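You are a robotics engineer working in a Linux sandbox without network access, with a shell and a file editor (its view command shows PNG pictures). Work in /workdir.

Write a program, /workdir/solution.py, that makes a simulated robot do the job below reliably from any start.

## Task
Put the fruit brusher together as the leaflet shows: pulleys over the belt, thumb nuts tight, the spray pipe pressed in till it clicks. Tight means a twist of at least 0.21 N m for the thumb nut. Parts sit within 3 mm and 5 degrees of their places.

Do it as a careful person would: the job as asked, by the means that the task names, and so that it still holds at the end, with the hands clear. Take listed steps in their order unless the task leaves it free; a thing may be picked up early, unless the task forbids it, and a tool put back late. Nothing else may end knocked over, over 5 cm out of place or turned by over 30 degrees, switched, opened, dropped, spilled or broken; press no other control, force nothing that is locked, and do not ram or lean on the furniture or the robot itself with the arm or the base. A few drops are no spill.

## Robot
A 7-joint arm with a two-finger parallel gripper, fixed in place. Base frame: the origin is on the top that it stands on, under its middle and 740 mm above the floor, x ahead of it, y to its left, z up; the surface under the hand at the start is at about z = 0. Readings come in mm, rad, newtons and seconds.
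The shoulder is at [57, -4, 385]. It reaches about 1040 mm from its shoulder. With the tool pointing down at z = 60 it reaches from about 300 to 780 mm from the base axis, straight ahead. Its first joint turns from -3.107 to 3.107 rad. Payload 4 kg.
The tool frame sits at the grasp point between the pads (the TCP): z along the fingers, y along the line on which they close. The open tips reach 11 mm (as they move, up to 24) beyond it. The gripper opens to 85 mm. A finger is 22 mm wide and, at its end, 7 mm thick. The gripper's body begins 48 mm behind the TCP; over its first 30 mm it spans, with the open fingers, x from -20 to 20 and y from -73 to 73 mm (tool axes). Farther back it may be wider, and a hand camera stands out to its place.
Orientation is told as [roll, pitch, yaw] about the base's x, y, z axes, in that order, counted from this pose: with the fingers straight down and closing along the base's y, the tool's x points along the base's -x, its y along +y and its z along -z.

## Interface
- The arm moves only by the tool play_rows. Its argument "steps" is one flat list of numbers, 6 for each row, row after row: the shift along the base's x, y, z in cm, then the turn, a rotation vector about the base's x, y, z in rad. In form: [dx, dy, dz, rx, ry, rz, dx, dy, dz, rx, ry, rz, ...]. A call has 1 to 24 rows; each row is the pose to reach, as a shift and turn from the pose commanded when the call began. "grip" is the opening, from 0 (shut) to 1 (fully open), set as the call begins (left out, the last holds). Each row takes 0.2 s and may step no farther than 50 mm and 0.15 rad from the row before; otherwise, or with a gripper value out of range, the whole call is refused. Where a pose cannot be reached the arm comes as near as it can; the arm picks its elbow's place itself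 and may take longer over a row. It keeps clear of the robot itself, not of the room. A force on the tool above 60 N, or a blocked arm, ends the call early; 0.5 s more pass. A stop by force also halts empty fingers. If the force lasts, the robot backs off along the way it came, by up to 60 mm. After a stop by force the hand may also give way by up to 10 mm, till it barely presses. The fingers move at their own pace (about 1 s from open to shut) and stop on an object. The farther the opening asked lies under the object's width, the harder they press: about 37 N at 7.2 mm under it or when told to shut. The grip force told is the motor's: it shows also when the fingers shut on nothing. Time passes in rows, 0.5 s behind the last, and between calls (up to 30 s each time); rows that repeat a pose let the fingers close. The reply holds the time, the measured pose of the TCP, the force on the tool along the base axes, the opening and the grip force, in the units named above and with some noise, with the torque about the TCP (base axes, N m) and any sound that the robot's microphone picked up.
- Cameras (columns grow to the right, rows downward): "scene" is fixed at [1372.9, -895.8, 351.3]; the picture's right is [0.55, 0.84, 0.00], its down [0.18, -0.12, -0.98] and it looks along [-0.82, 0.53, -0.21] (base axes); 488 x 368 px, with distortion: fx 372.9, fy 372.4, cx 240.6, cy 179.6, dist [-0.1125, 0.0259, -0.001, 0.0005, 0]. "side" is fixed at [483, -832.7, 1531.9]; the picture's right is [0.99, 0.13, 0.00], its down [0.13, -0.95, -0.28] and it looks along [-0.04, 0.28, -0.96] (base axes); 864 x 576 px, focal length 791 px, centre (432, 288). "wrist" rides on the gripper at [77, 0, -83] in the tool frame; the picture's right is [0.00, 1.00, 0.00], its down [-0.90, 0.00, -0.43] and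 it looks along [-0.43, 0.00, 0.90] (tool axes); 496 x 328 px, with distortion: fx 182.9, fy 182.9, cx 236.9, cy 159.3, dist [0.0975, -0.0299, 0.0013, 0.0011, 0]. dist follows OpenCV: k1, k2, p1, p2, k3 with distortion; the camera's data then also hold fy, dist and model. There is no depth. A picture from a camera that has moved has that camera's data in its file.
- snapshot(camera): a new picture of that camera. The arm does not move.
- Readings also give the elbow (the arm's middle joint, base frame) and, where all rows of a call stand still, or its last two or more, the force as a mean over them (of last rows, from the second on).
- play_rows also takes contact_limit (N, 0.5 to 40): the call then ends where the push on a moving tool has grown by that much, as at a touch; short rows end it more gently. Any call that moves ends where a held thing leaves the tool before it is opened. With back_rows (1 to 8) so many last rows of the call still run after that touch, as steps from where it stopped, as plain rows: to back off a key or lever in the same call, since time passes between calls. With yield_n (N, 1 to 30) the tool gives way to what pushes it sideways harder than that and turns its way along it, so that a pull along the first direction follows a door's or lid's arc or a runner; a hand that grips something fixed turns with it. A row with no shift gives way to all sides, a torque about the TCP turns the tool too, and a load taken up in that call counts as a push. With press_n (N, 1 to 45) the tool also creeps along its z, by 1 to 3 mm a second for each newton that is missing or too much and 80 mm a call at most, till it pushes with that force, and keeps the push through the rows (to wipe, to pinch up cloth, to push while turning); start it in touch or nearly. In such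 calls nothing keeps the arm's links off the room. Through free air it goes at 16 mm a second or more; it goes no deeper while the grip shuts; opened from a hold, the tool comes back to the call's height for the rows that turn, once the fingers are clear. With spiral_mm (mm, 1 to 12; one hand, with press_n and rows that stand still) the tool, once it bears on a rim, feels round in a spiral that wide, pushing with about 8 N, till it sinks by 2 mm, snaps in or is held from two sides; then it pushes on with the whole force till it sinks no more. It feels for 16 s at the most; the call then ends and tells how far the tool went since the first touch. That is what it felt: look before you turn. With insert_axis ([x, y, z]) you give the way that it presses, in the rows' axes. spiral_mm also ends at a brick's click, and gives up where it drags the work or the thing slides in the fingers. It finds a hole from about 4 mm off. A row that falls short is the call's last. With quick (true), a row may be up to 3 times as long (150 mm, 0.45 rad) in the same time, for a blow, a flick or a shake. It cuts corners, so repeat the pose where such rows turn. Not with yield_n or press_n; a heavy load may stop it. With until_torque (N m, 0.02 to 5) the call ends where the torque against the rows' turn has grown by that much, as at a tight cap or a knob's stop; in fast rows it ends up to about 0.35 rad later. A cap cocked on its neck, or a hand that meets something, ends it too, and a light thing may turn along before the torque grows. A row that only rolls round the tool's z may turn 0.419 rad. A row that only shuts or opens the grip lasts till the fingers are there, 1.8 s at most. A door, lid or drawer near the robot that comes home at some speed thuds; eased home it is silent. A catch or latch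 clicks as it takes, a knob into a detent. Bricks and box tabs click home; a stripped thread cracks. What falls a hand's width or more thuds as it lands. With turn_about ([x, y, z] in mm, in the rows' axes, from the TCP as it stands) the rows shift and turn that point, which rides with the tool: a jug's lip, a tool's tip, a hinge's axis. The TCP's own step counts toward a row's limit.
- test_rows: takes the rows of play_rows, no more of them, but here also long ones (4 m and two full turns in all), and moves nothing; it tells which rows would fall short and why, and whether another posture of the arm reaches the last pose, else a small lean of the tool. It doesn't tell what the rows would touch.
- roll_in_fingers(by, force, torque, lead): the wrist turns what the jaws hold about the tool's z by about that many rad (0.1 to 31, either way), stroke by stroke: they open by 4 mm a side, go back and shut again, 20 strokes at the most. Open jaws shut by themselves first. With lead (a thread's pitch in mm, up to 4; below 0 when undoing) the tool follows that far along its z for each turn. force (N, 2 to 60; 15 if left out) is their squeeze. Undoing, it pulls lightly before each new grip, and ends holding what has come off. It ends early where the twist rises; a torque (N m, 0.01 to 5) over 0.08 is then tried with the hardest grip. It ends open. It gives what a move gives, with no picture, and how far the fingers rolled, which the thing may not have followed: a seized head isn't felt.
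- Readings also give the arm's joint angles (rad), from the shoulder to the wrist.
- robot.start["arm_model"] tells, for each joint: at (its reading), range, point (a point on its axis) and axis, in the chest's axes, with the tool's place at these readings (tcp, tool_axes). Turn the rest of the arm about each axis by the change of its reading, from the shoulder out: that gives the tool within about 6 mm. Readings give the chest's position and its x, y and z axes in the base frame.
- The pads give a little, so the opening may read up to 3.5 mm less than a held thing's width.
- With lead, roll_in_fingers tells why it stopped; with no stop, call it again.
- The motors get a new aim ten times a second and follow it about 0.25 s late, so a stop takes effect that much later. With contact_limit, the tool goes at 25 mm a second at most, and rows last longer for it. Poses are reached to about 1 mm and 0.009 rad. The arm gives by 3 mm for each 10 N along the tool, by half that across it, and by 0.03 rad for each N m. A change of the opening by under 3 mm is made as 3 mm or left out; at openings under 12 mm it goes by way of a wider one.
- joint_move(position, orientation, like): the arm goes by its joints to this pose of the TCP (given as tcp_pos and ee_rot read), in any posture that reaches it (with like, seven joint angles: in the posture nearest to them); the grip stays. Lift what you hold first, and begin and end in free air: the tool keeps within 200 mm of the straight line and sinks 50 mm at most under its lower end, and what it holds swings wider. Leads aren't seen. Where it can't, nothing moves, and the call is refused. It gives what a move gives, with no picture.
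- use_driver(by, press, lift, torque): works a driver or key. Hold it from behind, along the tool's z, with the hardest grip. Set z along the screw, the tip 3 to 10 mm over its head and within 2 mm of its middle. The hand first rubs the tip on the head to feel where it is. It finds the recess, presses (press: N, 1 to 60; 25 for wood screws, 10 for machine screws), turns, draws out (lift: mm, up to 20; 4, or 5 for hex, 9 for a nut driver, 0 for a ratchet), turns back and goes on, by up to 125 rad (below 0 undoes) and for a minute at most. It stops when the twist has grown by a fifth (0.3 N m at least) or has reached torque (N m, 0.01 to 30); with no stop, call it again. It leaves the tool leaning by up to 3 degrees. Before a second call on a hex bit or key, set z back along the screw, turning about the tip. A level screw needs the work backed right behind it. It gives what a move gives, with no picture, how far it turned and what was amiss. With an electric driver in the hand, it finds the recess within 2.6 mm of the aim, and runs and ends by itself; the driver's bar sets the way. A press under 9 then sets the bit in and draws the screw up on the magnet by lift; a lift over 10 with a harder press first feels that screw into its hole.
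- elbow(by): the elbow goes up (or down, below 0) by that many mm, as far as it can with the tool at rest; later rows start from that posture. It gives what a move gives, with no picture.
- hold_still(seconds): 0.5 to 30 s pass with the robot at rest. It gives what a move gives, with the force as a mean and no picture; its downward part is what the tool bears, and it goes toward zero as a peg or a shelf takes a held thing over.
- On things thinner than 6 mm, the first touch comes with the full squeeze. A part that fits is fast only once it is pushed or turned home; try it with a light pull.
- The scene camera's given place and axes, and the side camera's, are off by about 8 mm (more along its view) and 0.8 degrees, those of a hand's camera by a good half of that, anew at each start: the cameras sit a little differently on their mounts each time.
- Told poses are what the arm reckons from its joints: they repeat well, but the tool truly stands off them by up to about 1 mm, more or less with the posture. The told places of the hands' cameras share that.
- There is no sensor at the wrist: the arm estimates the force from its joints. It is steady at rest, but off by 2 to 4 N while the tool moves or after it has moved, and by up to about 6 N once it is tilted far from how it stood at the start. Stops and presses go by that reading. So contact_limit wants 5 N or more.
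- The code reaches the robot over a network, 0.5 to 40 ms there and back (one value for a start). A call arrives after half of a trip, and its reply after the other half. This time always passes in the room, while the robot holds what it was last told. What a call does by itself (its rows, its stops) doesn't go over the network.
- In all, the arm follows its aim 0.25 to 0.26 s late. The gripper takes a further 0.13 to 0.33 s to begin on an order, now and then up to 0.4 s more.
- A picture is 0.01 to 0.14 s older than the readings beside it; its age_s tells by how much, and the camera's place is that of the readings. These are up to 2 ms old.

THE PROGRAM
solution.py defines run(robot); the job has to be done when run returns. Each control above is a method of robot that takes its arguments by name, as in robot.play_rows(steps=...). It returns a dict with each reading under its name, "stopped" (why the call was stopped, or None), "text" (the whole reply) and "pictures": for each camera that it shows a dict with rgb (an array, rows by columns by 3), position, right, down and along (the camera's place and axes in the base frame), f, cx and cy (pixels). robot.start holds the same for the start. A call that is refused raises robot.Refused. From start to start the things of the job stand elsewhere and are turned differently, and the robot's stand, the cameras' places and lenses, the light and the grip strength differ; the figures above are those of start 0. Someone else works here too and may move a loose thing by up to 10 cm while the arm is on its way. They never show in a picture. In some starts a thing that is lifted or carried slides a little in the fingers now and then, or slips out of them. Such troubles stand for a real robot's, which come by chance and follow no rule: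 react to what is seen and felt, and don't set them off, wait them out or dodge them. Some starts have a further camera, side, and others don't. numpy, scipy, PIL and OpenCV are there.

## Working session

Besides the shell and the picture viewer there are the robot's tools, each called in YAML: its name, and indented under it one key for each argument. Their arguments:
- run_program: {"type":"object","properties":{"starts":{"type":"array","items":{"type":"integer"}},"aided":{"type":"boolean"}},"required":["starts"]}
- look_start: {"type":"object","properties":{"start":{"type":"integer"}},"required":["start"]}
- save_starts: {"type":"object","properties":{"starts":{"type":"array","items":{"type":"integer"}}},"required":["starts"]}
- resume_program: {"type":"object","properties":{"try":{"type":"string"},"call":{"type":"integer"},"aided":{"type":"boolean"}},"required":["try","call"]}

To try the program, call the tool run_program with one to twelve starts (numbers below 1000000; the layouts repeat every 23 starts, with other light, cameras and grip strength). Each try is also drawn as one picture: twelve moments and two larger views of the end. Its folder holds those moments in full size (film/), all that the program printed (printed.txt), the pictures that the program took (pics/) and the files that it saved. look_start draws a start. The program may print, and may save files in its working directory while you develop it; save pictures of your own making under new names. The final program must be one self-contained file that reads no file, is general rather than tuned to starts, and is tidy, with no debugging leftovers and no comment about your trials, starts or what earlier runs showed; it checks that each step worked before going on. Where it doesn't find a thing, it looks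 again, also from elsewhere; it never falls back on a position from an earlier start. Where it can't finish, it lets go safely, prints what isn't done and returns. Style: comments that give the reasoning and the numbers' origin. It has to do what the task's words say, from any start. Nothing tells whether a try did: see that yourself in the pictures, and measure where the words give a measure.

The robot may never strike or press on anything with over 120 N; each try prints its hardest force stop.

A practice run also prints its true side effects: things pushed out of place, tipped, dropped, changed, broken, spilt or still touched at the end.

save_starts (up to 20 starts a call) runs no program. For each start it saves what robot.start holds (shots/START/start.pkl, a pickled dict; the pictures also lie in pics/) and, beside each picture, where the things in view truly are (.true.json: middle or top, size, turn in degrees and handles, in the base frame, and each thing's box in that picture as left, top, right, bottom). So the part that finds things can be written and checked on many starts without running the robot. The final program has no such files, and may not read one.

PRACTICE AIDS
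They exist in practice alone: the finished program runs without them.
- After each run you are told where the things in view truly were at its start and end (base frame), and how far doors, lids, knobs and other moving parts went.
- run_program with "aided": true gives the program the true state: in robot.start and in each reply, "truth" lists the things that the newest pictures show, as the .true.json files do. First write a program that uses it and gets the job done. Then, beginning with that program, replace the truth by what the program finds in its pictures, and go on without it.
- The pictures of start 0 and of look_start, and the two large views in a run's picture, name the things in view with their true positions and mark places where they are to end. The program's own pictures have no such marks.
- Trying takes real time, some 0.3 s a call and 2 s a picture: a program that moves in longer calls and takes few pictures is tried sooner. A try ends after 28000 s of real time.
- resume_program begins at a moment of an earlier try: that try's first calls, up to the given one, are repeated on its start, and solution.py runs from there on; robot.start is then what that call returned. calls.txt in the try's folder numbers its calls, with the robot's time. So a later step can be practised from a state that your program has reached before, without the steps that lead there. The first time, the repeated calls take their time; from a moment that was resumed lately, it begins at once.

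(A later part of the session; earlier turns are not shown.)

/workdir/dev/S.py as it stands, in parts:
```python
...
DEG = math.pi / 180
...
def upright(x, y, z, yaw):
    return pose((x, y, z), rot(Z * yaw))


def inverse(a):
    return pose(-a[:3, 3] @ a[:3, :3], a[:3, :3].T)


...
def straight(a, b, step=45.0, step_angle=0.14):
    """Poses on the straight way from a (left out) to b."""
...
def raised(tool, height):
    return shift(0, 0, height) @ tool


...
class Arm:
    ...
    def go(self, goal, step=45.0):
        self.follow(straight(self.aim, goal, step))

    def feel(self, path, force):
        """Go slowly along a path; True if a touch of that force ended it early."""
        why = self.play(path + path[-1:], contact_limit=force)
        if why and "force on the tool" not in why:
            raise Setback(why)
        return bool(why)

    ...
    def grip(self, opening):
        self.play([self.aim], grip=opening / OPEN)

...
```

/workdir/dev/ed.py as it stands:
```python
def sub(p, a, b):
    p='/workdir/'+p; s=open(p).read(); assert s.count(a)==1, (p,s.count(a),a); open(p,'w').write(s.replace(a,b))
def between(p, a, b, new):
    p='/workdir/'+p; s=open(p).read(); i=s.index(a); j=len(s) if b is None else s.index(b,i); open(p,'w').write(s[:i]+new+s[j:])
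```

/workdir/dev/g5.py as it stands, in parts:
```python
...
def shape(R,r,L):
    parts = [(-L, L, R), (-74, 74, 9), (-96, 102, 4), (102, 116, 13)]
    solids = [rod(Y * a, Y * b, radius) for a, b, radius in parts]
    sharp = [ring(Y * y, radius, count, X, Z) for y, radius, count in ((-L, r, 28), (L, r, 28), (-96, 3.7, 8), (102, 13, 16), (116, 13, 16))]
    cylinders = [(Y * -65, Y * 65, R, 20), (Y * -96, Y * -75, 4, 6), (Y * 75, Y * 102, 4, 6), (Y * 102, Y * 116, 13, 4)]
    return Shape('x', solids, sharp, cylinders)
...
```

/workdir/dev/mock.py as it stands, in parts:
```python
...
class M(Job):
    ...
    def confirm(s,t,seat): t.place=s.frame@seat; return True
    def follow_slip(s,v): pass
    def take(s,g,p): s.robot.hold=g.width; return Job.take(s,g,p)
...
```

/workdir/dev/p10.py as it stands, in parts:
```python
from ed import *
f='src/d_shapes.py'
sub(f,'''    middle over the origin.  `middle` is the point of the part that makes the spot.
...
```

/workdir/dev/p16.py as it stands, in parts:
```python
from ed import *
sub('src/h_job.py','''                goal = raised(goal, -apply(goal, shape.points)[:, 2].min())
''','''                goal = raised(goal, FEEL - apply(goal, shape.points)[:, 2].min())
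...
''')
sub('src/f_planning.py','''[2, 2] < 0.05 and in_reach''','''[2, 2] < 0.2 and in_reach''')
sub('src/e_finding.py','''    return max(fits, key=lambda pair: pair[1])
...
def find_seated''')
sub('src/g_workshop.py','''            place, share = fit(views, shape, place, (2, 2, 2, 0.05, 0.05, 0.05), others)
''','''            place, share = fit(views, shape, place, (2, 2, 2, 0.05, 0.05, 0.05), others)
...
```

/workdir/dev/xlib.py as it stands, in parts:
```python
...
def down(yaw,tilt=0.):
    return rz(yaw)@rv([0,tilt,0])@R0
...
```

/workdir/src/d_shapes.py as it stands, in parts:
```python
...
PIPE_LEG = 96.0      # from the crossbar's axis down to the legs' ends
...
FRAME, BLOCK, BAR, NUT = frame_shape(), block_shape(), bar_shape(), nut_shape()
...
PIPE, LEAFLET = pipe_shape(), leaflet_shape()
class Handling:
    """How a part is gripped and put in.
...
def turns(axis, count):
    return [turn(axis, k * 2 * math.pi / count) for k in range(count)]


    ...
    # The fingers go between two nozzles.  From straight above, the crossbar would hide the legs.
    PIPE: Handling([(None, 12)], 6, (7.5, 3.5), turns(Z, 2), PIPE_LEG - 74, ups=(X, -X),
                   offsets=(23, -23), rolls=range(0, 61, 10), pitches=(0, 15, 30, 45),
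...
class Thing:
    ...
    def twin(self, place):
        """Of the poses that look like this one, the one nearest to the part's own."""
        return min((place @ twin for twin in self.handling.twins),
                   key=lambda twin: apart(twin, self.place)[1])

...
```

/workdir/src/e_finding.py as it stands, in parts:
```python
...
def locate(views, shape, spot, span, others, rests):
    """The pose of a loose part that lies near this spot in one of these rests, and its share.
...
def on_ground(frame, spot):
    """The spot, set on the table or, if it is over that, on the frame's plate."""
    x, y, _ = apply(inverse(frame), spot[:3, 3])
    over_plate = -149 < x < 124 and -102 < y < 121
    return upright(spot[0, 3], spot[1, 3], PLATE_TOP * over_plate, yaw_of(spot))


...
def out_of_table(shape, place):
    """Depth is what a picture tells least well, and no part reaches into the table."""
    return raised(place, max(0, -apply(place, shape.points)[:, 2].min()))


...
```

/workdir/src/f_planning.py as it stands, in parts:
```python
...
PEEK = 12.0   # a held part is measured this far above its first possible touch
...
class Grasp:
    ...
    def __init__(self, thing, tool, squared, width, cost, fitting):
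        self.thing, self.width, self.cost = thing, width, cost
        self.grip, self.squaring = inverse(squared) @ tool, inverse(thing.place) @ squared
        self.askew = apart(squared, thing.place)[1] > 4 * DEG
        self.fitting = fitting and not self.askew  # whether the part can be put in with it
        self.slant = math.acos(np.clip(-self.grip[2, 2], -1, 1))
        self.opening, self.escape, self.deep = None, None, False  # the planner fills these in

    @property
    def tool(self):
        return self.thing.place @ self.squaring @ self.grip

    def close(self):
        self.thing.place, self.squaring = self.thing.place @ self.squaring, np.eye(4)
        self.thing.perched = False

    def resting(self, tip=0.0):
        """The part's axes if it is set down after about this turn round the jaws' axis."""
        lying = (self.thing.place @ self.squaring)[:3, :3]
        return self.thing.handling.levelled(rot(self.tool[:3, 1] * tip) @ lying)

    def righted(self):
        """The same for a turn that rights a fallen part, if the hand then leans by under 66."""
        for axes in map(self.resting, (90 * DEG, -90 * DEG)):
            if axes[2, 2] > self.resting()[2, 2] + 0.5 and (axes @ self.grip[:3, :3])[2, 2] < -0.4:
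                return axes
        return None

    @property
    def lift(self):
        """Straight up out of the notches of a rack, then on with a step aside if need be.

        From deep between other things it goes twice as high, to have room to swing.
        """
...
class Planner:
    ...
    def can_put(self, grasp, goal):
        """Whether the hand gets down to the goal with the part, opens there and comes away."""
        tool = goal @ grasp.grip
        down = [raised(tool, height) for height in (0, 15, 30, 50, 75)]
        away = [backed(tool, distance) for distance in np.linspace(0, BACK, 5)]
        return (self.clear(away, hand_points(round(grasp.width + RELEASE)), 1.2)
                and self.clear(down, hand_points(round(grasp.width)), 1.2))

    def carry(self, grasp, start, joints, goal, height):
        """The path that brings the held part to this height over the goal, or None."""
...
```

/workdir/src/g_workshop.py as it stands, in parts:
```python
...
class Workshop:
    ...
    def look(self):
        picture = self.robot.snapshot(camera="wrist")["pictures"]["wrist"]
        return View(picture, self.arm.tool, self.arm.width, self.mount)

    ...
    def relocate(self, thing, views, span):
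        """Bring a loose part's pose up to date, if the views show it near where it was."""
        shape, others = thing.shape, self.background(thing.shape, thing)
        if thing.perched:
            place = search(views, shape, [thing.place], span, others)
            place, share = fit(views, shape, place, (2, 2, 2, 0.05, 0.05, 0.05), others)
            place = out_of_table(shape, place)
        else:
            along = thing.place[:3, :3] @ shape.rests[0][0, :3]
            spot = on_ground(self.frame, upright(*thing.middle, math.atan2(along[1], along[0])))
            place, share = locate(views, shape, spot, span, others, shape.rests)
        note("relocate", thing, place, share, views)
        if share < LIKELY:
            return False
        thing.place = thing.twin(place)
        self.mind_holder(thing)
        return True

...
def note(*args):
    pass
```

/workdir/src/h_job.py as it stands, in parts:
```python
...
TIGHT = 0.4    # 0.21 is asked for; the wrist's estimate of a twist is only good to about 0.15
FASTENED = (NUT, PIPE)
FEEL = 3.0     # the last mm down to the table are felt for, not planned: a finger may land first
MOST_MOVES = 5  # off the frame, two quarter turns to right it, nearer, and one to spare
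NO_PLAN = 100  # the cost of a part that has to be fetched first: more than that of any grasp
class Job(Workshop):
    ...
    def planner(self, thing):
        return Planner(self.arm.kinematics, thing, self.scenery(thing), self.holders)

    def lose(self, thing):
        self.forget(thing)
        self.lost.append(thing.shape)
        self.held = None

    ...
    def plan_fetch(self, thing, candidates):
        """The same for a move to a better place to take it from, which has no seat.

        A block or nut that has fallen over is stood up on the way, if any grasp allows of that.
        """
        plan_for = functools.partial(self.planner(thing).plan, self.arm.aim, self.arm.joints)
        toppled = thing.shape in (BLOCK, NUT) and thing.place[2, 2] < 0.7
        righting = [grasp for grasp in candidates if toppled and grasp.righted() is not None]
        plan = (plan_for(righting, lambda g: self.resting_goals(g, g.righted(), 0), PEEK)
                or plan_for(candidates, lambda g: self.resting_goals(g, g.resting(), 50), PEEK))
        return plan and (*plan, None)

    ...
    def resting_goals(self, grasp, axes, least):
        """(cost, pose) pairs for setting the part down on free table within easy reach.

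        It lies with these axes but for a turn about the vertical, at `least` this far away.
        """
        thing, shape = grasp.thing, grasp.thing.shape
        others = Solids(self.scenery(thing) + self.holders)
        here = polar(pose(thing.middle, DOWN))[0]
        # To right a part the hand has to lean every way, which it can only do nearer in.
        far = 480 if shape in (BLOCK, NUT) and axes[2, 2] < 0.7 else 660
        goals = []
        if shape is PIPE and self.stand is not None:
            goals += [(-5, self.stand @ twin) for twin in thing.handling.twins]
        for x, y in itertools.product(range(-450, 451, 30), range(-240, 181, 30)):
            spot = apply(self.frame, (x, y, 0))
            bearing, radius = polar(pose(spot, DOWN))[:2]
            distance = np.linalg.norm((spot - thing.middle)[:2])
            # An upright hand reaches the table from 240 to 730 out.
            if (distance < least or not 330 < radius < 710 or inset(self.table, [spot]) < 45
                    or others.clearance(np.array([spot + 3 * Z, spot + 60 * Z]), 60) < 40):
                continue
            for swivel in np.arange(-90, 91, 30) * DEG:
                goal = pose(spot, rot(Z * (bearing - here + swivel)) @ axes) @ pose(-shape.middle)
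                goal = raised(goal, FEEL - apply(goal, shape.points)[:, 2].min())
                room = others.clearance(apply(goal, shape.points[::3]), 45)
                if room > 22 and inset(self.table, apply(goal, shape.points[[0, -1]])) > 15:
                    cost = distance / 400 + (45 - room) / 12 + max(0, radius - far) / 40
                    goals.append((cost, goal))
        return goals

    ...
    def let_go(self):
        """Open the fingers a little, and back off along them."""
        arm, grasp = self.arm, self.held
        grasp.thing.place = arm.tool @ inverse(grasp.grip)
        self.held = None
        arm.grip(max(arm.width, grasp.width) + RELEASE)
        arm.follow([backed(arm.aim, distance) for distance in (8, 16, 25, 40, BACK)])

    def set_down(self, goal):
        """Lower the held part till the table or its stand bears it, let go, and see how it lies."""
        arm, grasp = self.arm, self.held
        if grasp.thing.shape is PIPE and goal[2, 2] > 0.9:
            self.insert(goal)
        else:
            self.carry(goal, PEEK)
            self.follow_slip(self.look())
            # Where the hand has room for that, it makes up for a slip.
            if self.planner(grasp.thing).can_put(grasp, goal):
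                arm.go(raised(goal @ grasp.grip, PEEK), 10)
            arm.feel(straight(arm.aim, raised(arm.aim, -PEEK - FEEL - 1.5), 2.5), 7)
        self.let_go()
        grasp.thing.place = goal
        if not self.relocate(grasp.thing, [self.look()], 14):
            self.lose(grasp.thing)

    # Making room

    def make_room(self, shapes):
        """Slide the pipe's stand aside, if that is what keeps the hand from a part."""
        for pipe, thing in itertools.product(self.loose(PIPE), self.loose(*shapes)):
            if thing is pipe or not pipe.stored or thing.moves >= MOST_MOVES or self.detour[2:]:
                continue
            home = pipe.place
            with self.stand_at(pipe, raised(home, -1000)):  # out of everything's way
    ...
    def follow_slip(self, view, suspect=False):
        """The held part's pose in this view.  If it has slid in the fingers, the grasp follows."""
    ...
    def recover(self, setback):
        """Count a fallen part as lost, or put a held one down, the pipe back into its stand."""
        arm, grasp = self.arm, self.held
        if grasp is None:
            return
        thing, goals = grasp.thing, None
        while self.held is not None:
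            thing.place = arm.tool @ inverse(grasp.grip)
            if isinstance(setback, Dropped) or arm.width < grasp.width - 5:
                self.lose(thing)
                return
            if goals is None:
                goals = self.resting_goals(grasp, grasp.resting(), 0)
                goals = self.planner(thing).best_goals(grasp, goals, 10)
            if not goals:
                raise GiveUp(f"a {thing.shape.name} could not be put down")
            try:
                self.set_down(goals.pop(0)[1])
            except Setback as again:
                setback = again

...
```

View /workdir/v/a.png

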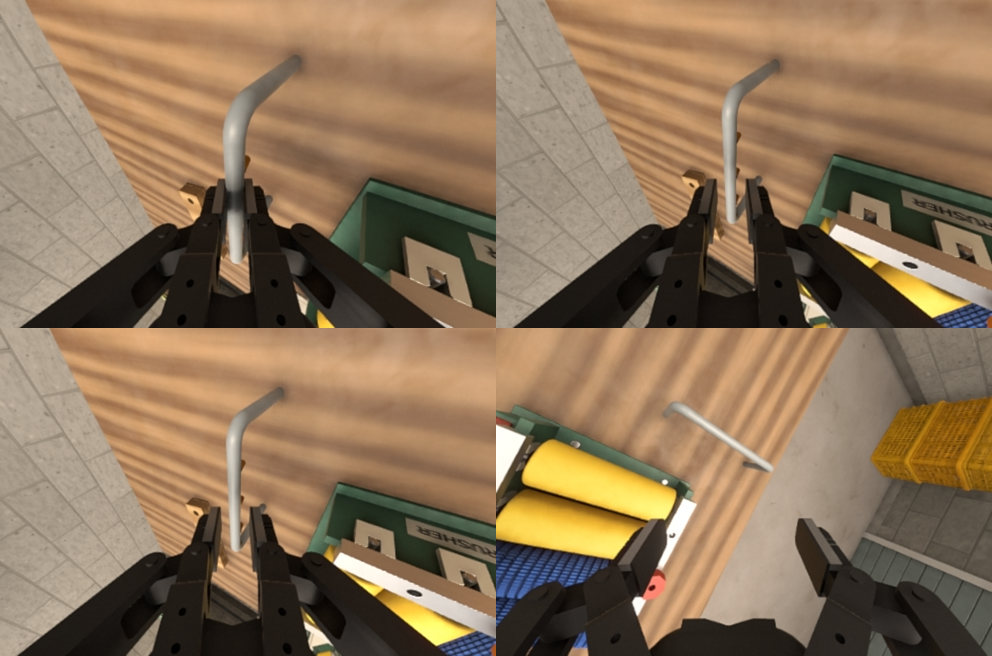

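```bash
cd /workdir/dev; sed -n '/^def locate/,/^def colour_poses/p' ../src/e_finding.py; cat > p17.py <<'E'
from ed import *
sub('src/d_shapes.py','''    PIPE: Handling([(None, 12)], 6, (7.5, 3.5), turns(Z, 2), PIPE_LEG - 74, ups=(X, -X),''','''    PIPE: Handling([(None, 12)], 6, (7.5, 3.5, 1), turns(Z, 2), PIPE_LEG - 74, ups=(Z, X, -X),''')
between('src/f_planning.py','    def righted(self):','    @property\n    def lift','''    def righted(self):
        """The same for a turn that rights a fallen part, if the hand then clears the table.

        Beside a small part it does up to a lean of 66 degrees; the pipe is tall enough for any.
        """
        lowest = 0.2 if self.thing.shape is PIPE else -0.4
        for axes in map(self.resting, (90 * DEG, -90 * DEG)):
            if axes[2, 2] > self.resting()[2, 2] + 0.5 and (axes @ self.grip[:3, :3])[2, 2] < lowest:
                return axes
        return None

''')
sub('src/h_job.py','''        A block or nut that has fallen over is stood up on the way, if any grasp allows of that.
''','''        A part that has fallen over is stood up on the way, if any grasp allows of that.
''')
sub('src/h_job.py','''thing.shape in (BLOCK, NUT) and thing.place[2, 2] < 0.7''','''thing.shape in STANDING and thing.place[2, 2] < 0.7''')
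sub('src/h_job.py','''480 if shape in (BLOCK, NUT) and''','''480 if shape in STANDING and''')
sub('src/h_job.py','''FASTENED = (NUT, PIPE)
''','''FASTENED = (NUT, PIPE)
STANDING = (BLOCK, NUT, PIPE)  # what can fall over and be stood up; the pipe's legs end flat
''')
sub('src/h_job.py','''        if shape is PIPE and self.stand is not None:
            goals += [(-5, self.stand @ twin) for twin in thing.handling.twins]
''','')
between('src/h_job.py','    def set_down(self, goal):','    # Making room','''    def set_down(self, goal):
        """Lower the held part till the table bears it, let go, and see how it lies."""
        arm, grasp, thing = self.arm, self.held, self.held.thing
        self.carry(goal, PEEK)
        seen = self.follow_slip(self.look())
        # Where the hand has room for that, it makes up for a slip.
        if self.planner(thing).can_put(grasp, goal):
            arm.go(raised(goal @ inverse(seen) @ arm.tool, PEEK), 10)
        arm.feel(straight(arm.aim, raised(arm.aim, -PEEK - FEEL - 3), 2), 7)
        self.let_go()
        thing.place = raised(goal, -FEEL)
        thing.perched = thing.shape is PIPE and goal[2, 2] > 0.9  # upright, but not in its stand
        if not self.relocate(thing, [self.look()], 14):
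            self.lose(thing)

''')
sub('src/h_job.py','''"""Count a fallen part as lost, or put a held one down, the pipe back into its stand."""''','''"""Count a fallen part as lost, or put a held one down."""''')
between('src/g_workshop.py','''            place = out_of_table(shape, place)
''','''        note("relocate"''','''        else:
            along = thing.place[:3, :3] @ shape.rests[0][0, :3]
            spot = on_ground(self.frame, upright(*thing.middle, math.atan2(along[1], along[0])))
            # From above, one view may take the pipe's crossbar for the same at another height.
            rests = shape.rests
            if shape is PIPE and len(views) == 1:
                rests = rests[:1] if thing.stored else rests[1:]
            place, share = locate(views, shape, spot, span, others, rests)
''')
sub('src/g_workshop.py','''        thing.place = thing.twin(place)
''','''        thing.place = thing.twin(out_of_table(shape, place))
''')
E
python p17.py; python build.py; sed -i 's/    def follow_slip(s,v): pass/    def follow_slip(s,v): return s.arm.tool@inverse(s.held.grip)/' mock.py; sed -i 's/^    except GiveUp as e: print(.GIVEUP.)/    except GiveUp as e: print("GIVEUP %.0f"%(time.time()-t))/' m2.py; timeout 550 python m2.py spray 1 14
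```

```text
def locate(views, shape, spot, span, others, rests):
    """The pose of a loose part that lies near this spot in one of these rests, and its share.

    A long part lies about along the spot's x axis, a small one may be turned any way.
    """
    turns = np.arange(0, 180, 12) if shape.patch[0] == shape.patch[1] else np.arange(-6, 7, 3)
    fits = []
    for rest in rests:
        for half in (0, 180):
            places = [spot @ turn(Z, (half + angle) * DEG) @ rest for angle in turns]
            place = search(views, shape, places, span, others)
            place, share = fit(views, shape, place, LEVEL, others, (2.5, 2, 1.5),
                               about=place @ inverse(rest))
            # It takes a fall to lie otherwise than usual, so that has to fit clearly better.
            fits.append((share - 0.08 * (rest is not shape.rests[0]), place, share))
        merit, place, share = max(fits, key=lambda found: found[0])
        if merit > SURE:
            break
    if shape is BLOCK and place[2, 2] > 0.9 and not shows_slot(views, place):
        place = place @ shift(0, 0, 30) @ turn(X, math.pi)
    return place, share


def shows_slot(views, place):
    """A block's outline is the same upside down, but then its top has one even shade."""
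    points = apply(place, [[(x, y, 30) for y in range(-4, 5, 2)] for x in range(-7, 8)])
    shades = [view.lookup(view.rgb, view.project(points)).mean((1, 2)) for view in views]
    return any(np.ptp(shade) > 0.05 * shade.max() for shade in shades)


def on_ground(frame, spot):
    """The spot, set on the table or, if it is over that, on the frame's plate."""
    x, y, _ = apply(inverse(frame), spot[:3, 3])
    over_plate = -149 < x < 124 and -102 < y < 121
    return upright(spot[0, 3], spot[1, 3], PLATE_TOP * over_plate, yaw_of(spot))


def find_parts(views, shape, frame, table, area, known, count):
    """What may be `count` parts of this shape in an area round the frame, and some more.

    Gives pairs of a pose and the share of edges that bear it out, the best first.
    """
    found = []
    # One slice, just under the parts' tops, serves all the rests that are about as high.
    heights = [max(0.8 * apply(rest, shape.points)[:, 2].max(), rest[2, 3]) for rest in shape.rests]
    groups = [shape.rests] if np.ptp(heights) < 15 else [[rest] for rest in shape.rests]
    for rests, height in zip(groups, heights):
        image, corner = top_view(views, shape.colour, frame, *area, height, known)
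        # Taking away what is much wider than the part rids the slice of the floor.
        width = round((shape.patch[1] + 30) / CELL)
        image = cv2.morphologyEx(image, cv2.MORPH_TOPHAT, np.ones((width, width)))
        spots = (on_ground(frame, patch) for patch in patches(image, corner, shape.patch, 8, 0.15))
        spots = (spot for spot in spots if inset(table, [spot[:3, 3]]) > -10
                 and known.clearance(apply(spot, [(0, 0, 12)])) > 3)
        for spot in itertools.islice(spots, 2 * count + 6):
            near = best_views(views, spot[:3, 3] + height * Z, 3, known)
            if near and sum(share > SURE for _, share in found) < count + 2:
                place, share = locate(near, shape, spot, 10, known, rests)
                # One view alone cannot tell a part from a like patch at another depth.
                found.append((place, share if len(near) > 1 else min(share, LIKELY + 0.01)))
    return sorted((pair for pair in found if pair[1] > POSSIBLE), key=lambda pair: -pair[1])


def colour_poses(views, shape, near, alike):
spray 1 [-224.  187.] ! no spray pipe can be found and reached ! no spray pipe can be found and reached ! no spray pipe can be found and reached ! no spray pipe can be found and reached GIVEUP 3
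spray 1 [249. -32.] sp724/15>90 ok 1
spray 1 [277. 124.] sp586/15>90 ok 0
spray 1 [ 215. -168.] SP535/15>15 SP484/15>15 SP429/15>15 SP484/15>15 SP429/15>15 ! no spray pipe can be found and reached ! no spray pipe can be found and reached ! no spray pipe can be found and reached ! no spray pipe can be found and reached GIVEUP 14
spray 1 [ 327. -133.] sp752/15>90 ok 0
spray 1 [177.  -9.] sp630/15>90 ok 1
spray 1 [ 311. -114.] ! no spray pipe can be found and reached ! no spray pipe can be found and reached ! no spray pipe can be found and reached ! no spray pipe can be found and reached GIVEUP 1
spray 1 [ -38. -148.] ! no spray pipe can be found and reached ! no spray pipe can be found and reached ! no spray pipe can be found and reached ! no spray pipe can be found and reached GIVEUP 5
spray 1 [ 298. -172.] ! no spray pipe can be found and reached ! no spray pipe can be found and reached ! no spray pipe can be found and reached ! no spray pipe can be found and reached GIVEUP 1
spray 1 [302. 180.] ! no spray pipe can be found and reached ! no spray pipe can be found and reached ! no spray pipe can be found and reached ! no spray pipe can be found and reached GIVEUP 2
spray 1 [228. 173.] sp627/15>90 ok 0
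spray 1 [ 254. -101.] sp710/0>90 ok 1
spray 1 [167. -91.] sp566/15>90 ok 1
spray 1 [295. -86.] sp736/15>90 ok 1
```

```bash
cd /workdir; ls; wc -l src/*.py; ls dev runs | head -120
```

```text
dev
mont.py
pics
runs
shots
solution.py
src
start0
v
   203 src/a_geometry.py
   247 src/b_arm.py
   224 src/c_camera.py
   327 src/d_shapes.py
   316 src/e_finding.py
   287 src/f_planning.py
   252 src/g_workshop.py
   587 src/h_job.py
  2443 total
dev:
D.py
S.py
addw.py
ba1.py
build.py
c1.py
c2.py
c3.py
calib.pkl
cam.py
e1.py
e2.py
e3.py
e4.py
e5.py
e6.py
ed.py
f1.py
f2.py
f3.py
f4.py
f5.py
fitdim.py
fp.pkl
g1.py
g2.py
g3.py
g4.py
g5.py
g6.py
g7.py
g8.py
g9.py
h0.py
h1.py
h2.py
h3.py
h4.py
h5.py
h6.py
h7.py
he006.npy
held.pkl
hyp_bear.npy
hyp_brush.npy
hyp_clamp.npy
hyp_sponge.npy
hyp_spray.npy
hyp_thumb.npy
k1.py
lay.py
m0.txt
m1.py
m1.txt
m2.py
m2a.txt
m2b.txt
m3.py
m3b.py
m4.py
mkres.py
mock.py
p1.py
p10.py
p11.py
p12.py
p13.py
p14.py
p15.py
p16.py
p17.py
p2.py
p3.py
p4.py
p5.py
p6.py
p7.py
p8.py
p9.py
r_drop.py
r_job.py
r_resume.py
r_survey.py
rec.py
remake.py
show.py
t1.py
t2.py
t3.py
t4.py
t5.py
t6.py
t7.py
t8.py
t9.py
vis.py
worlds.pkl
xlib.py

runs:
002_start1
004_start0
005_start0
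006_start0
007_start0
008_start12
008_start14
008_start15
008_start2
008_start22
009_start0
010_start0
011_start0
012_start0
013_start12
013_start14
014_start115
014_start116
014_start117
```

```bash
cd /workdir; cat src/a_geometry.py src/b_arm.py
```

```text
"""Put the fruit brusher together as its leaflet shows.

Everything is found with the hand camera: colour gives a rough place, and a fit of
the thing's edges gives its pose.  The frame is screwed down and its shape is known,
so it also serves to calibrate the camera's mount.  Each part is looked at again just
before it is gripped, measured in the fingers against the frame just before it goes
in, and looked at once more after it is let go.

Units are mm, rad, N and N m.  Poses are 4 x 4 matrices in the base frame.  The sizes
of the parts and of the hand were measured in close-up pictures.
"""
import contextlib
import functools
import itertools
import math

import cv2
import numpy as np
from scipy.spatial.transform import Rotation

X, Y, Z = np.eye(3)
DEG = math.pi / 180


class Setback(Exception):
    """An attempt failed in a way that a new look and a new attempt may mend."""


class Dropped(Setback):
    """The part has left the fingers."""


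class NoWay(Setback):
    """No free path was found, and nothing has moved."""


class GiveUp(Exception):
    """The job cannot go on."""


# ---------------------------------------------------------------------------- geometry

def unit(v):
    v = np.asarray(v, float)
    return v / np.linalg.norm(v, axis=-1, keepdims=True)


def wrap(angle, period=2 * math.pi):
    return (angle + period / 2) % period - period / 2


def rot(vector):
    return cv2.Rodrigues(np.asarray(vector, float))[0]


def rotvec(matrix):
    return Rotation.from_matrix(matrix[:3, :3]).as_rotvec()


def arc(a, b):
    """The least turn that takes the direction a to the direction b."""
    axis = np.cross(a, b)
    sine = np.linalg.norm(axis)
    return rot(axis * math.atan2(sine, a @ b) / max(sine, 1e-9))


def pose(position=(0, 0, 0), axes=np.eye(3)):
    result = np.eye(4)
    result[:3, :3], result[:3, 3] = axes, position
    return result


def shift(x, y, z):
    return pose((x, y, z))


def turn(axis, angle):
    return pose(axes=rot(axis * angle))


def upright(x, y, z, yaw):
    return pose((x, y, z), rot(Z * yaw))


def inverse(a):
    return pose(-a[:3, 3] @ a[:3, :3], a[:3, :3].T)


def apply(a, points):
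    return np.asarray(points, float) @ a[:3, :3].T + a[:3, 3]


def orthonormal(axes):
    u, _, v = np.linalg.svd(axes)
    return u @ v


def yaw_of(a):
    return math.atan2(a[1, 0], a[0, 0])


def apart(a, b):
    """Distance and angle between two poses."""
    cosine = (np.sum(a[:3, :3] * b[:3, :3]) - 1) / 2
    return np.linalg.norm(a[:3, 3] - b[:3, 3]), math.acos(np.clip(cosine, -1, 1))


def within(a, b, distance, angle):
    return all(np.less(apart(a, b), (distance, angle)))


def straight(a, b, step=45.0, step_angle=0.14):
    """Poses on the straight way from a (left out) to b."""
    distance, angle = apart(a, b)
    count = max(1, math.ceil(max(distance / step, angle / step_angle)))
    way, twist = b[:3, 3] - a[:3, 3], rotvec(b @ inverse(a))
    return [pose(a[:3, 3] + way * t, rot(twist * t) @ a[:3, :3])
            for t in np.arange(1, count + 1) / count]


def box(xs, ys, zs):
    """A solid as (pose, half sizes, is it round): a box between these bounds."""
    bounds = np.array([xs, ys, zs], float)
    return pose(bounds.mean(1)), np.ptp(bounds, axis=1) / 2, False


def rod(a, b, radius):
    """A solid cylinder from a to b."""
    a, b = np.array(a, float), np.array(b, float)
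    along = unit(b - a)
    across = unit(np.cross(along, X if abs(along[0]) < 0.9 else Y))
    axes = np.column_stack([across, np.cross(along, across), along])
    return pose((a + b) / 2, axes), np.array([radius, radius, np.linalg.norm(b - a) / 2]), True


def moved(a, solids):
    return [(a @ place, half, is_round) for place, half, is_round in solids]


def skin(solids, step):
    """Points on the surfaces of the solids, at most about `step` apart."""
    result = []
    for place, half, is_round in solids:
        ticks = [np.linspace(-h, h, math.ceil(2 * h / step) + 1) for h in half]
        points = np.array(list(itertools.product(*ticks)))
        points = points[(np.abs(points) > half - 1e-6).any(1)]
        if is_round:
            radius = np.hypot(points[:, 0], points[:, 1])
            points[:, :2] *= np.minimum(1, half[0] / np.maximum(radius, 1e-6))[:, None]
        result.append(apply(place, points))
    return np.concatenate(result)


class Solids:
    """Many boxes and cylinders, for tests of clearance and of what hides what."""

    def __init__(self, solids):
        self.centre = np.array([s[0][:3, 3] for s in solids])
        self.axes = np.array([s[0][:3, :3] for s in solids])
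        self.half = np.array([s[1] for s in solids])
        self.round = np.array([s[2] for s in solids])
        self.extent = np.einsum("mij,mj->mi", np.abs(self.axes), self.half)

    def near(self, low, high):
        return np.flatnonzero(((self.centre + self.extent > low)
                               & (self.centre - self.extent < high)).all(1))

    def clearance(self, points, most=25.0):
        """Least distance of the points from the solids: below 0 inside, `most` at most."""
        least = most
        for i in self.near(points.min(0) - most, points.max(0) + most):
            out = np.abs((points - self.centre[i]) @ self.axes[i])
            if self.round[i]:
                out[:, 0] = np.hypot(out[:, 0], out[:, 1])
                out[:, 1] = 0
            out -= self.half[i]
            worst = np.maximum(np.maximum(out[:, 0], out[:, 1]), out[:, 2])
            if worst.min() < 0:
                least = min(least, worst.min())
            elif worst.min() < least:
                least = min(least, np.linalg.norm(np.maximum(out[worst < least], 0), axis=1).min())
        return least

    def hide(self, points, eye, shrink=0.4):
        """Which points the solids hide from the eye.  Shrunk, they spare their own edges."""
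        hidden = np.zeros(len(points), bool)
        if len(points) == 0:
            return hidden
        for i in self.near(np.minimum(points.min(0), eye), np.maximum(points.max(0), eye)):
            origin = (eye - self.centre[i]) @ self.axes[i]
            ray = (points - eye) @ self.axes[i] + 1e-9
            half = self.half[i] - shrink
            a, b = (-half - origin) / ray, (half - origin) / ray
            enter, leave = np.minimum(a, b), np.maximum(a, b)
            if self.round[i]:
                square = (ray[:, :2] ** 2).sum(1)
                middle = -(ray[:, :2] @ origin[:2]) / square
                spread = middle ** 2 - (origin[:2] @ origin[:2] - half[0] ** 2) / square
                spread = np.sqrt(np.maximum(spread, 0))
                enter[:, :2], leave[:, :2] = (middle - spread)[:, None], (middle + spread)[:, None]
            enter, leave = enter.max(1), leave.min(1)
            hidden |= (leave > np.maximum(enter, 0)) & (enter < 1)
        return hidden


# --------------------------------------------------------------------------- the robot

DOWN = np.diag([-1.0, 1.0, -1.0])  # the tool's axes when roll, pitch and yaw are 0
OPEN = 85.0                        # the widest opening
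SHOULDER = np.array([60.0, 0.0, 385.0])
WRIST = 309.5                      # from the TCP back to the middle of the wrist
ARM_SPAN = 730.0                   # upper arm 421 plus forearm 314, short of dead straight
EASY_POSTURE = np.array([0.0, 0.5, 0.0, 1.4, 0.0, 1.2, 0.0])  # elbow up, wrist unwound

# The robot's own stand: foot, plate, the arm's column, and a pole with its flange.
STAND = [rod((0, 0, 0), (0, 0, 68), 110), box((-91, 122), (-132, 217), (67, 103)),
         rod((60, 0, 100), (60, 0, 430), 48), rod((-50, 167, 100), (-50, 167, 1300), 28),
         rod((-50, 167, 100), (-50, 167, 118), 46)]


def finger_tip(opening):
    """How far the tips reach beyond the TCP: they swing on links 57.5 long."""
    return math.sqrt(57.5 ** 2 - (opening / 2 - 5.7) ** 2) - 33.0


def finger_solids(opening):
    """Both fingers in the tool's frame: pad, its backing, and the widening knuckle."""
    tip, inner = finger_tip(opening), opening / 2
    layers = [(11, 0, 7, 0, 37), (8, 7, 11, 6, 37), (14, 0, 22, 37, 47), (19.5, 0, 31, 47, 60)]
    return [box((-x, x), (side * (inner + near), side * (inner + far)), (tip - low, tip - high))
            for x, near, far, low, high in layers for side in (-1, 1)]


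def body_solids(opening):
    """The rest of the hand: links, palm, barrel, camera, its counterpart, wrist module."""
    outer = min(opening / 2 + 40, 73)
    links = [box((-20, 20), (side * opening / 2, side * outer), (finger_tip(opening) - 60, -56))
             for side in (-1, 1)]
    return links + [box((-20, 20), (-40, 40), (-48, -56)), box((-20, 20), (-69, 69), (-56, -93)),
                    rod((0, 0, -93), (0, 0, -250), 40), box((66, 99), (-15, 15), (-118, -79)),
                    box((-58, -36), (-22, 22), (-121, -82)), box((30, 78), (-48, 48), (-170, -137))]


@functools.lru_cache(maxsize=None)
def hand_points(opening):
    """Points on the hand, close enough on the fingers that no pin fits between them."""
    return np.concatenate([skin(finger_solids(opening), 6), skin(body_solids(opening), 11)])


def polar(tool):
    """A tool pose as bearing, radius and height about the first joint, twist and lean.

    The twist is 0 with the camera on the outer side, where the last joint is near 0.
    """
    x, y, z = tool[:3, 3] - SHOULDER * [1, 1, 0]
    bearing = math.atan2(y, x)
    axes = rot(Z * -bearing) @ tool[:3, :3]
    lean = np.cross(-Z, axes[:, 2])
    sine = np.linalg.norm(lean)
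    lean *= math.atan2(sine, -axes[2, 2]) / max(sine, 1e-9)
    return np.array([bearing, math.hypot(x, y), z, yaw_of(rot(-lean) @ axes), lean[0], lean[1]])


def from_polar(values):
    bearing, radius, z, twist, lean_x, lean_y = values
    axes = rot(Z * bearing) @ rot([lean_x, lean_y, 0]) @ rot(Z * (twist + math.pi)) @ DOWN
    return pose((SHOULDER[0] + radius * math.cos(bearing), radius * math.sin(bearing), z), axes)


def raised(tool, height):
    return shift(0, 0, height) @ tool


def backed(tool, distance):
    return tool @ shift(0, 0, -distance)


def wrist_span(tool):
    return np.linalg.norm(tool[:3, 3] - WRIST * tool[:3, 2] - SHOULDER)


class Kinematics:
    """Foresees the joint angles along a path, and with them where the arm's links go."""

    def __init__(self, start):
        model = start["arm_model"]
        chest = pose(start["chest position"], np.array(start["chest axes"]).T)
        self.at = np.array(model["at"])
        self.low, self.high = np.array(model["range"]).T + [[0.06], [-0.06]]
        self.points = apply(chest, model["point"])
        self.axes = unit(model["axis"]) @ chest[:3, :3].T
        self.tool = chest @ pose(model["tcp"], orthonormal(np.array(model["tool_axes"]).T))

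    def forward(self, joints):
        """The tool's pose, and each joint's point and axis."""
        matrix, offset = np.eye(3), np.zeros(3)
        points, axes = np.empty((7, 3)), np.empty((7, 3))
        for i, change in enumerate(joints - self.at):
            points[i], axes[i] = matrix @ self.points[i] + offset, matrix @ self.axes[i]
            matrix = matrix @ rot(self.axes[i] * change)
            offset = points[i] - matrix @ self.points[i]
        return pose(offset, matrix) @ self.tool, points, axes

    def solve(self, joints, goal):
        """The joints at a nearby pose, moved as little as may be, as the arm does; or None."""
        for _ in range(10):
            tool, points, axes = self.forward(joints)
            error = np.r_[(goal[:3, 3] - tool[:3, 3]) / 1000,
                          cv2.Rodrigues(goal[:3, :3] @ tool[:3, :3].T)[0].ravel()]
            if np.abs(error).max() < 0.001:
                return joints
            jacobian = np.r_[np.cross(axes, tool[:3, 3] - points).T / 1000, axes.T]
            for _ in range(2):  # the second time without the joints that would pass their ends
                step = jacobian.T @ np.linalg.solve(jacobian @ jacobian.T + 1e-5 * np.eye(6), error)
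                stuck = (((joints <= self.low) & (step < 0)) | ((joints >= self.high) & (step > 0)))
                if not stuck.any():
                    break
                jacobian[:, stuck] = 0
            step *= min(1, 0.3 / max(np.abs(step).max(), 1e-9))
            joints = np.clip(joints + step, self.low, self.high)
        return None

    def link_points(self, joints):
        """Middles of balls (radius LINK_RADIUS) that cover the upper arm, forearm and wrist."""
        _, points, _ = self.forward(joints)
        shoulder, elbow, wrist, flange = points[[1, 3, 5, 6]]
        return np.r_[np.linspace(shoulder, elbow, 12)[4:], np.linspace(elbow, wrist, 9),
                     np.linspace(wrist, flange, 6)[:2]]


LINK_RADIUS = 50.0


class Arm:
    """Moves the robot and keeps count of its commanded pose, which the rows start from."""

    def __init__(self, robot):
        self.robot = robot
        self.kinematics = Kinematics(robot.start)
        self.heard = ""
        self.read(robot.start)
        self.aim = self.tool

    def read(self, reply):
        self.reply = reply
        axes = Rotation.from_euler("xyz", reply["ee_rot"]).as_matrix() @ DOWN
        self.tool = pose(reply["tcp_pos"], axes)
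        self.joints = np.array(reply["joint angles"], float)
        self.width = reply["grip_width"]
        self.heard += "".join(line for line in reply["text"].splitlines() if "heard" in line)

    def play(self, path, **options):
        """Run the poses as rows.  Gives why the call stopped, or None."""
        for first in range(0, len(path), 24):
            rows = path[first:first + 24]
            steps = [np.r_[(row[:3, 3] - self.aim[:3, 3]) / 10, rotvec(row @ inverse(self.aim))]
                     for row in rows]
            self.read(self.robot.play_rows(steps=np.ravel(steps).tolist(), **options))
            why = self.reply["stopped"]
            if not why and "out of reach" in self.reply["text"]:
                why = "out of reach"
            if why:
                self.aim = self.tool
                if "left the tool" in why:
                    raise Dropped(why)
                return why
            self.aim = rows[-1]
        return None

    def follow(self, path):
        """Go along a path through free air and come to rest at its end."""
        why = self.play(path + path[-1:])
        if why:
            raise Setback(why)
        # In free air the tool rests within 1 mm of its aim.  A little more is an error of count.
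        if not within(self.tool, self.aim, 8, 0.04):
            self.relax()
            raise Setback("something holds the hand back")
        if not within(self.tool, self.aim, 1.5, 0.015):
            self.aim = self.tool

    def go(self, goal, step=45.0):
        self.follow(straight(self.aim, goal, step))

    def feel(self, path, force):
        """Go slowly along a path; True if a touch of that force ended it early."""
        why = self.play(path + path[-1:], contact_limit=force)
        if why and "force on the tool" not in why:
            raise Setback(why)
        return bool(why)

    def press(self, force, **options):
        """Push straight down with this force for a moment."""
        self.play([self.aim] * 4, press_n=force, insert_axis=[0, 0, -1], **options)
        self.relax()

    def relax(self):
        """Take the load off the tool: a stop at the lightest touch puts the aim where it is."""
        self.feel([raised(self.aim, -depth) for depth in (1, 2)], 0.5)
        self.aim = self.tool

    def grip(self, opening):
        self.play([self.aim], grip=opening / OPEN)

    def roll(self, angle, **options):
        """Turn what is between the fingers, stroke by stroke.  True if its twist stopped that."""
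        self.read(self.robot.roll_in_fingers(by=angle, **options))
        self.aim = self.tool
        return "twist" in (self.reply["stopped"] or "")

    def ease_posture(self):
        """Bring the elbow up and the joints away from their ends, with the tool high and free."""
        like = EASY_POSTURE + np.eye(7)[0] * polar(self.aim)[0]
        like[6] = self.twist()
        angles = Rotation.from_matrix(self.aim[:3, :3] @ DOWN).as_euler("xyz")
        try:
            self.read(self.robot.joint_move(position=self.aim[:3, 3].tolist(),
                                            orientation=angles.tolist(), like=like.tolist()))
        except self.robot.Refused as refusal:
            raise Setback(str(refusal))
        self.aim = self.tool

    def twist(self):
        return unwound_twist(self.aim, self.joints)


def unwound_twist(tool, joints):
    """The polar twist, counted on past half a turn on the side where the last joint is."""
    return joints[6] + wrap(polar(tool)[3] - joints[6])


def swing(start, joints, goal, rise, bulge):
    """A path round the first joint from start to goal, `rise` higher and `bulge` farther out."""
    a, b = polar(start), polar(goal)
    a[3] = unwound_twist(start, joints)
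    t = np.linspace(0, 1, 81)
    values = a + t[:, None] * (b - a)
    if rise:
        # Up, over at one height, and down.
        values[:, 1] += bulge
        values[:, 2] = max(a[2], b[2]) + rise
    dense = [from_polar(v) for v in values]
    if rise:
        dense = straight(start, dense[0], 9) + dense + straight(dense[-1], goal, 9)
    path, last = [], start
    for here, then in zip(dense, dense[1:] + [None]):
        if then is None or not within(last, then, 47, 0.145):
            path.append(here)
            last = here
    return path
```

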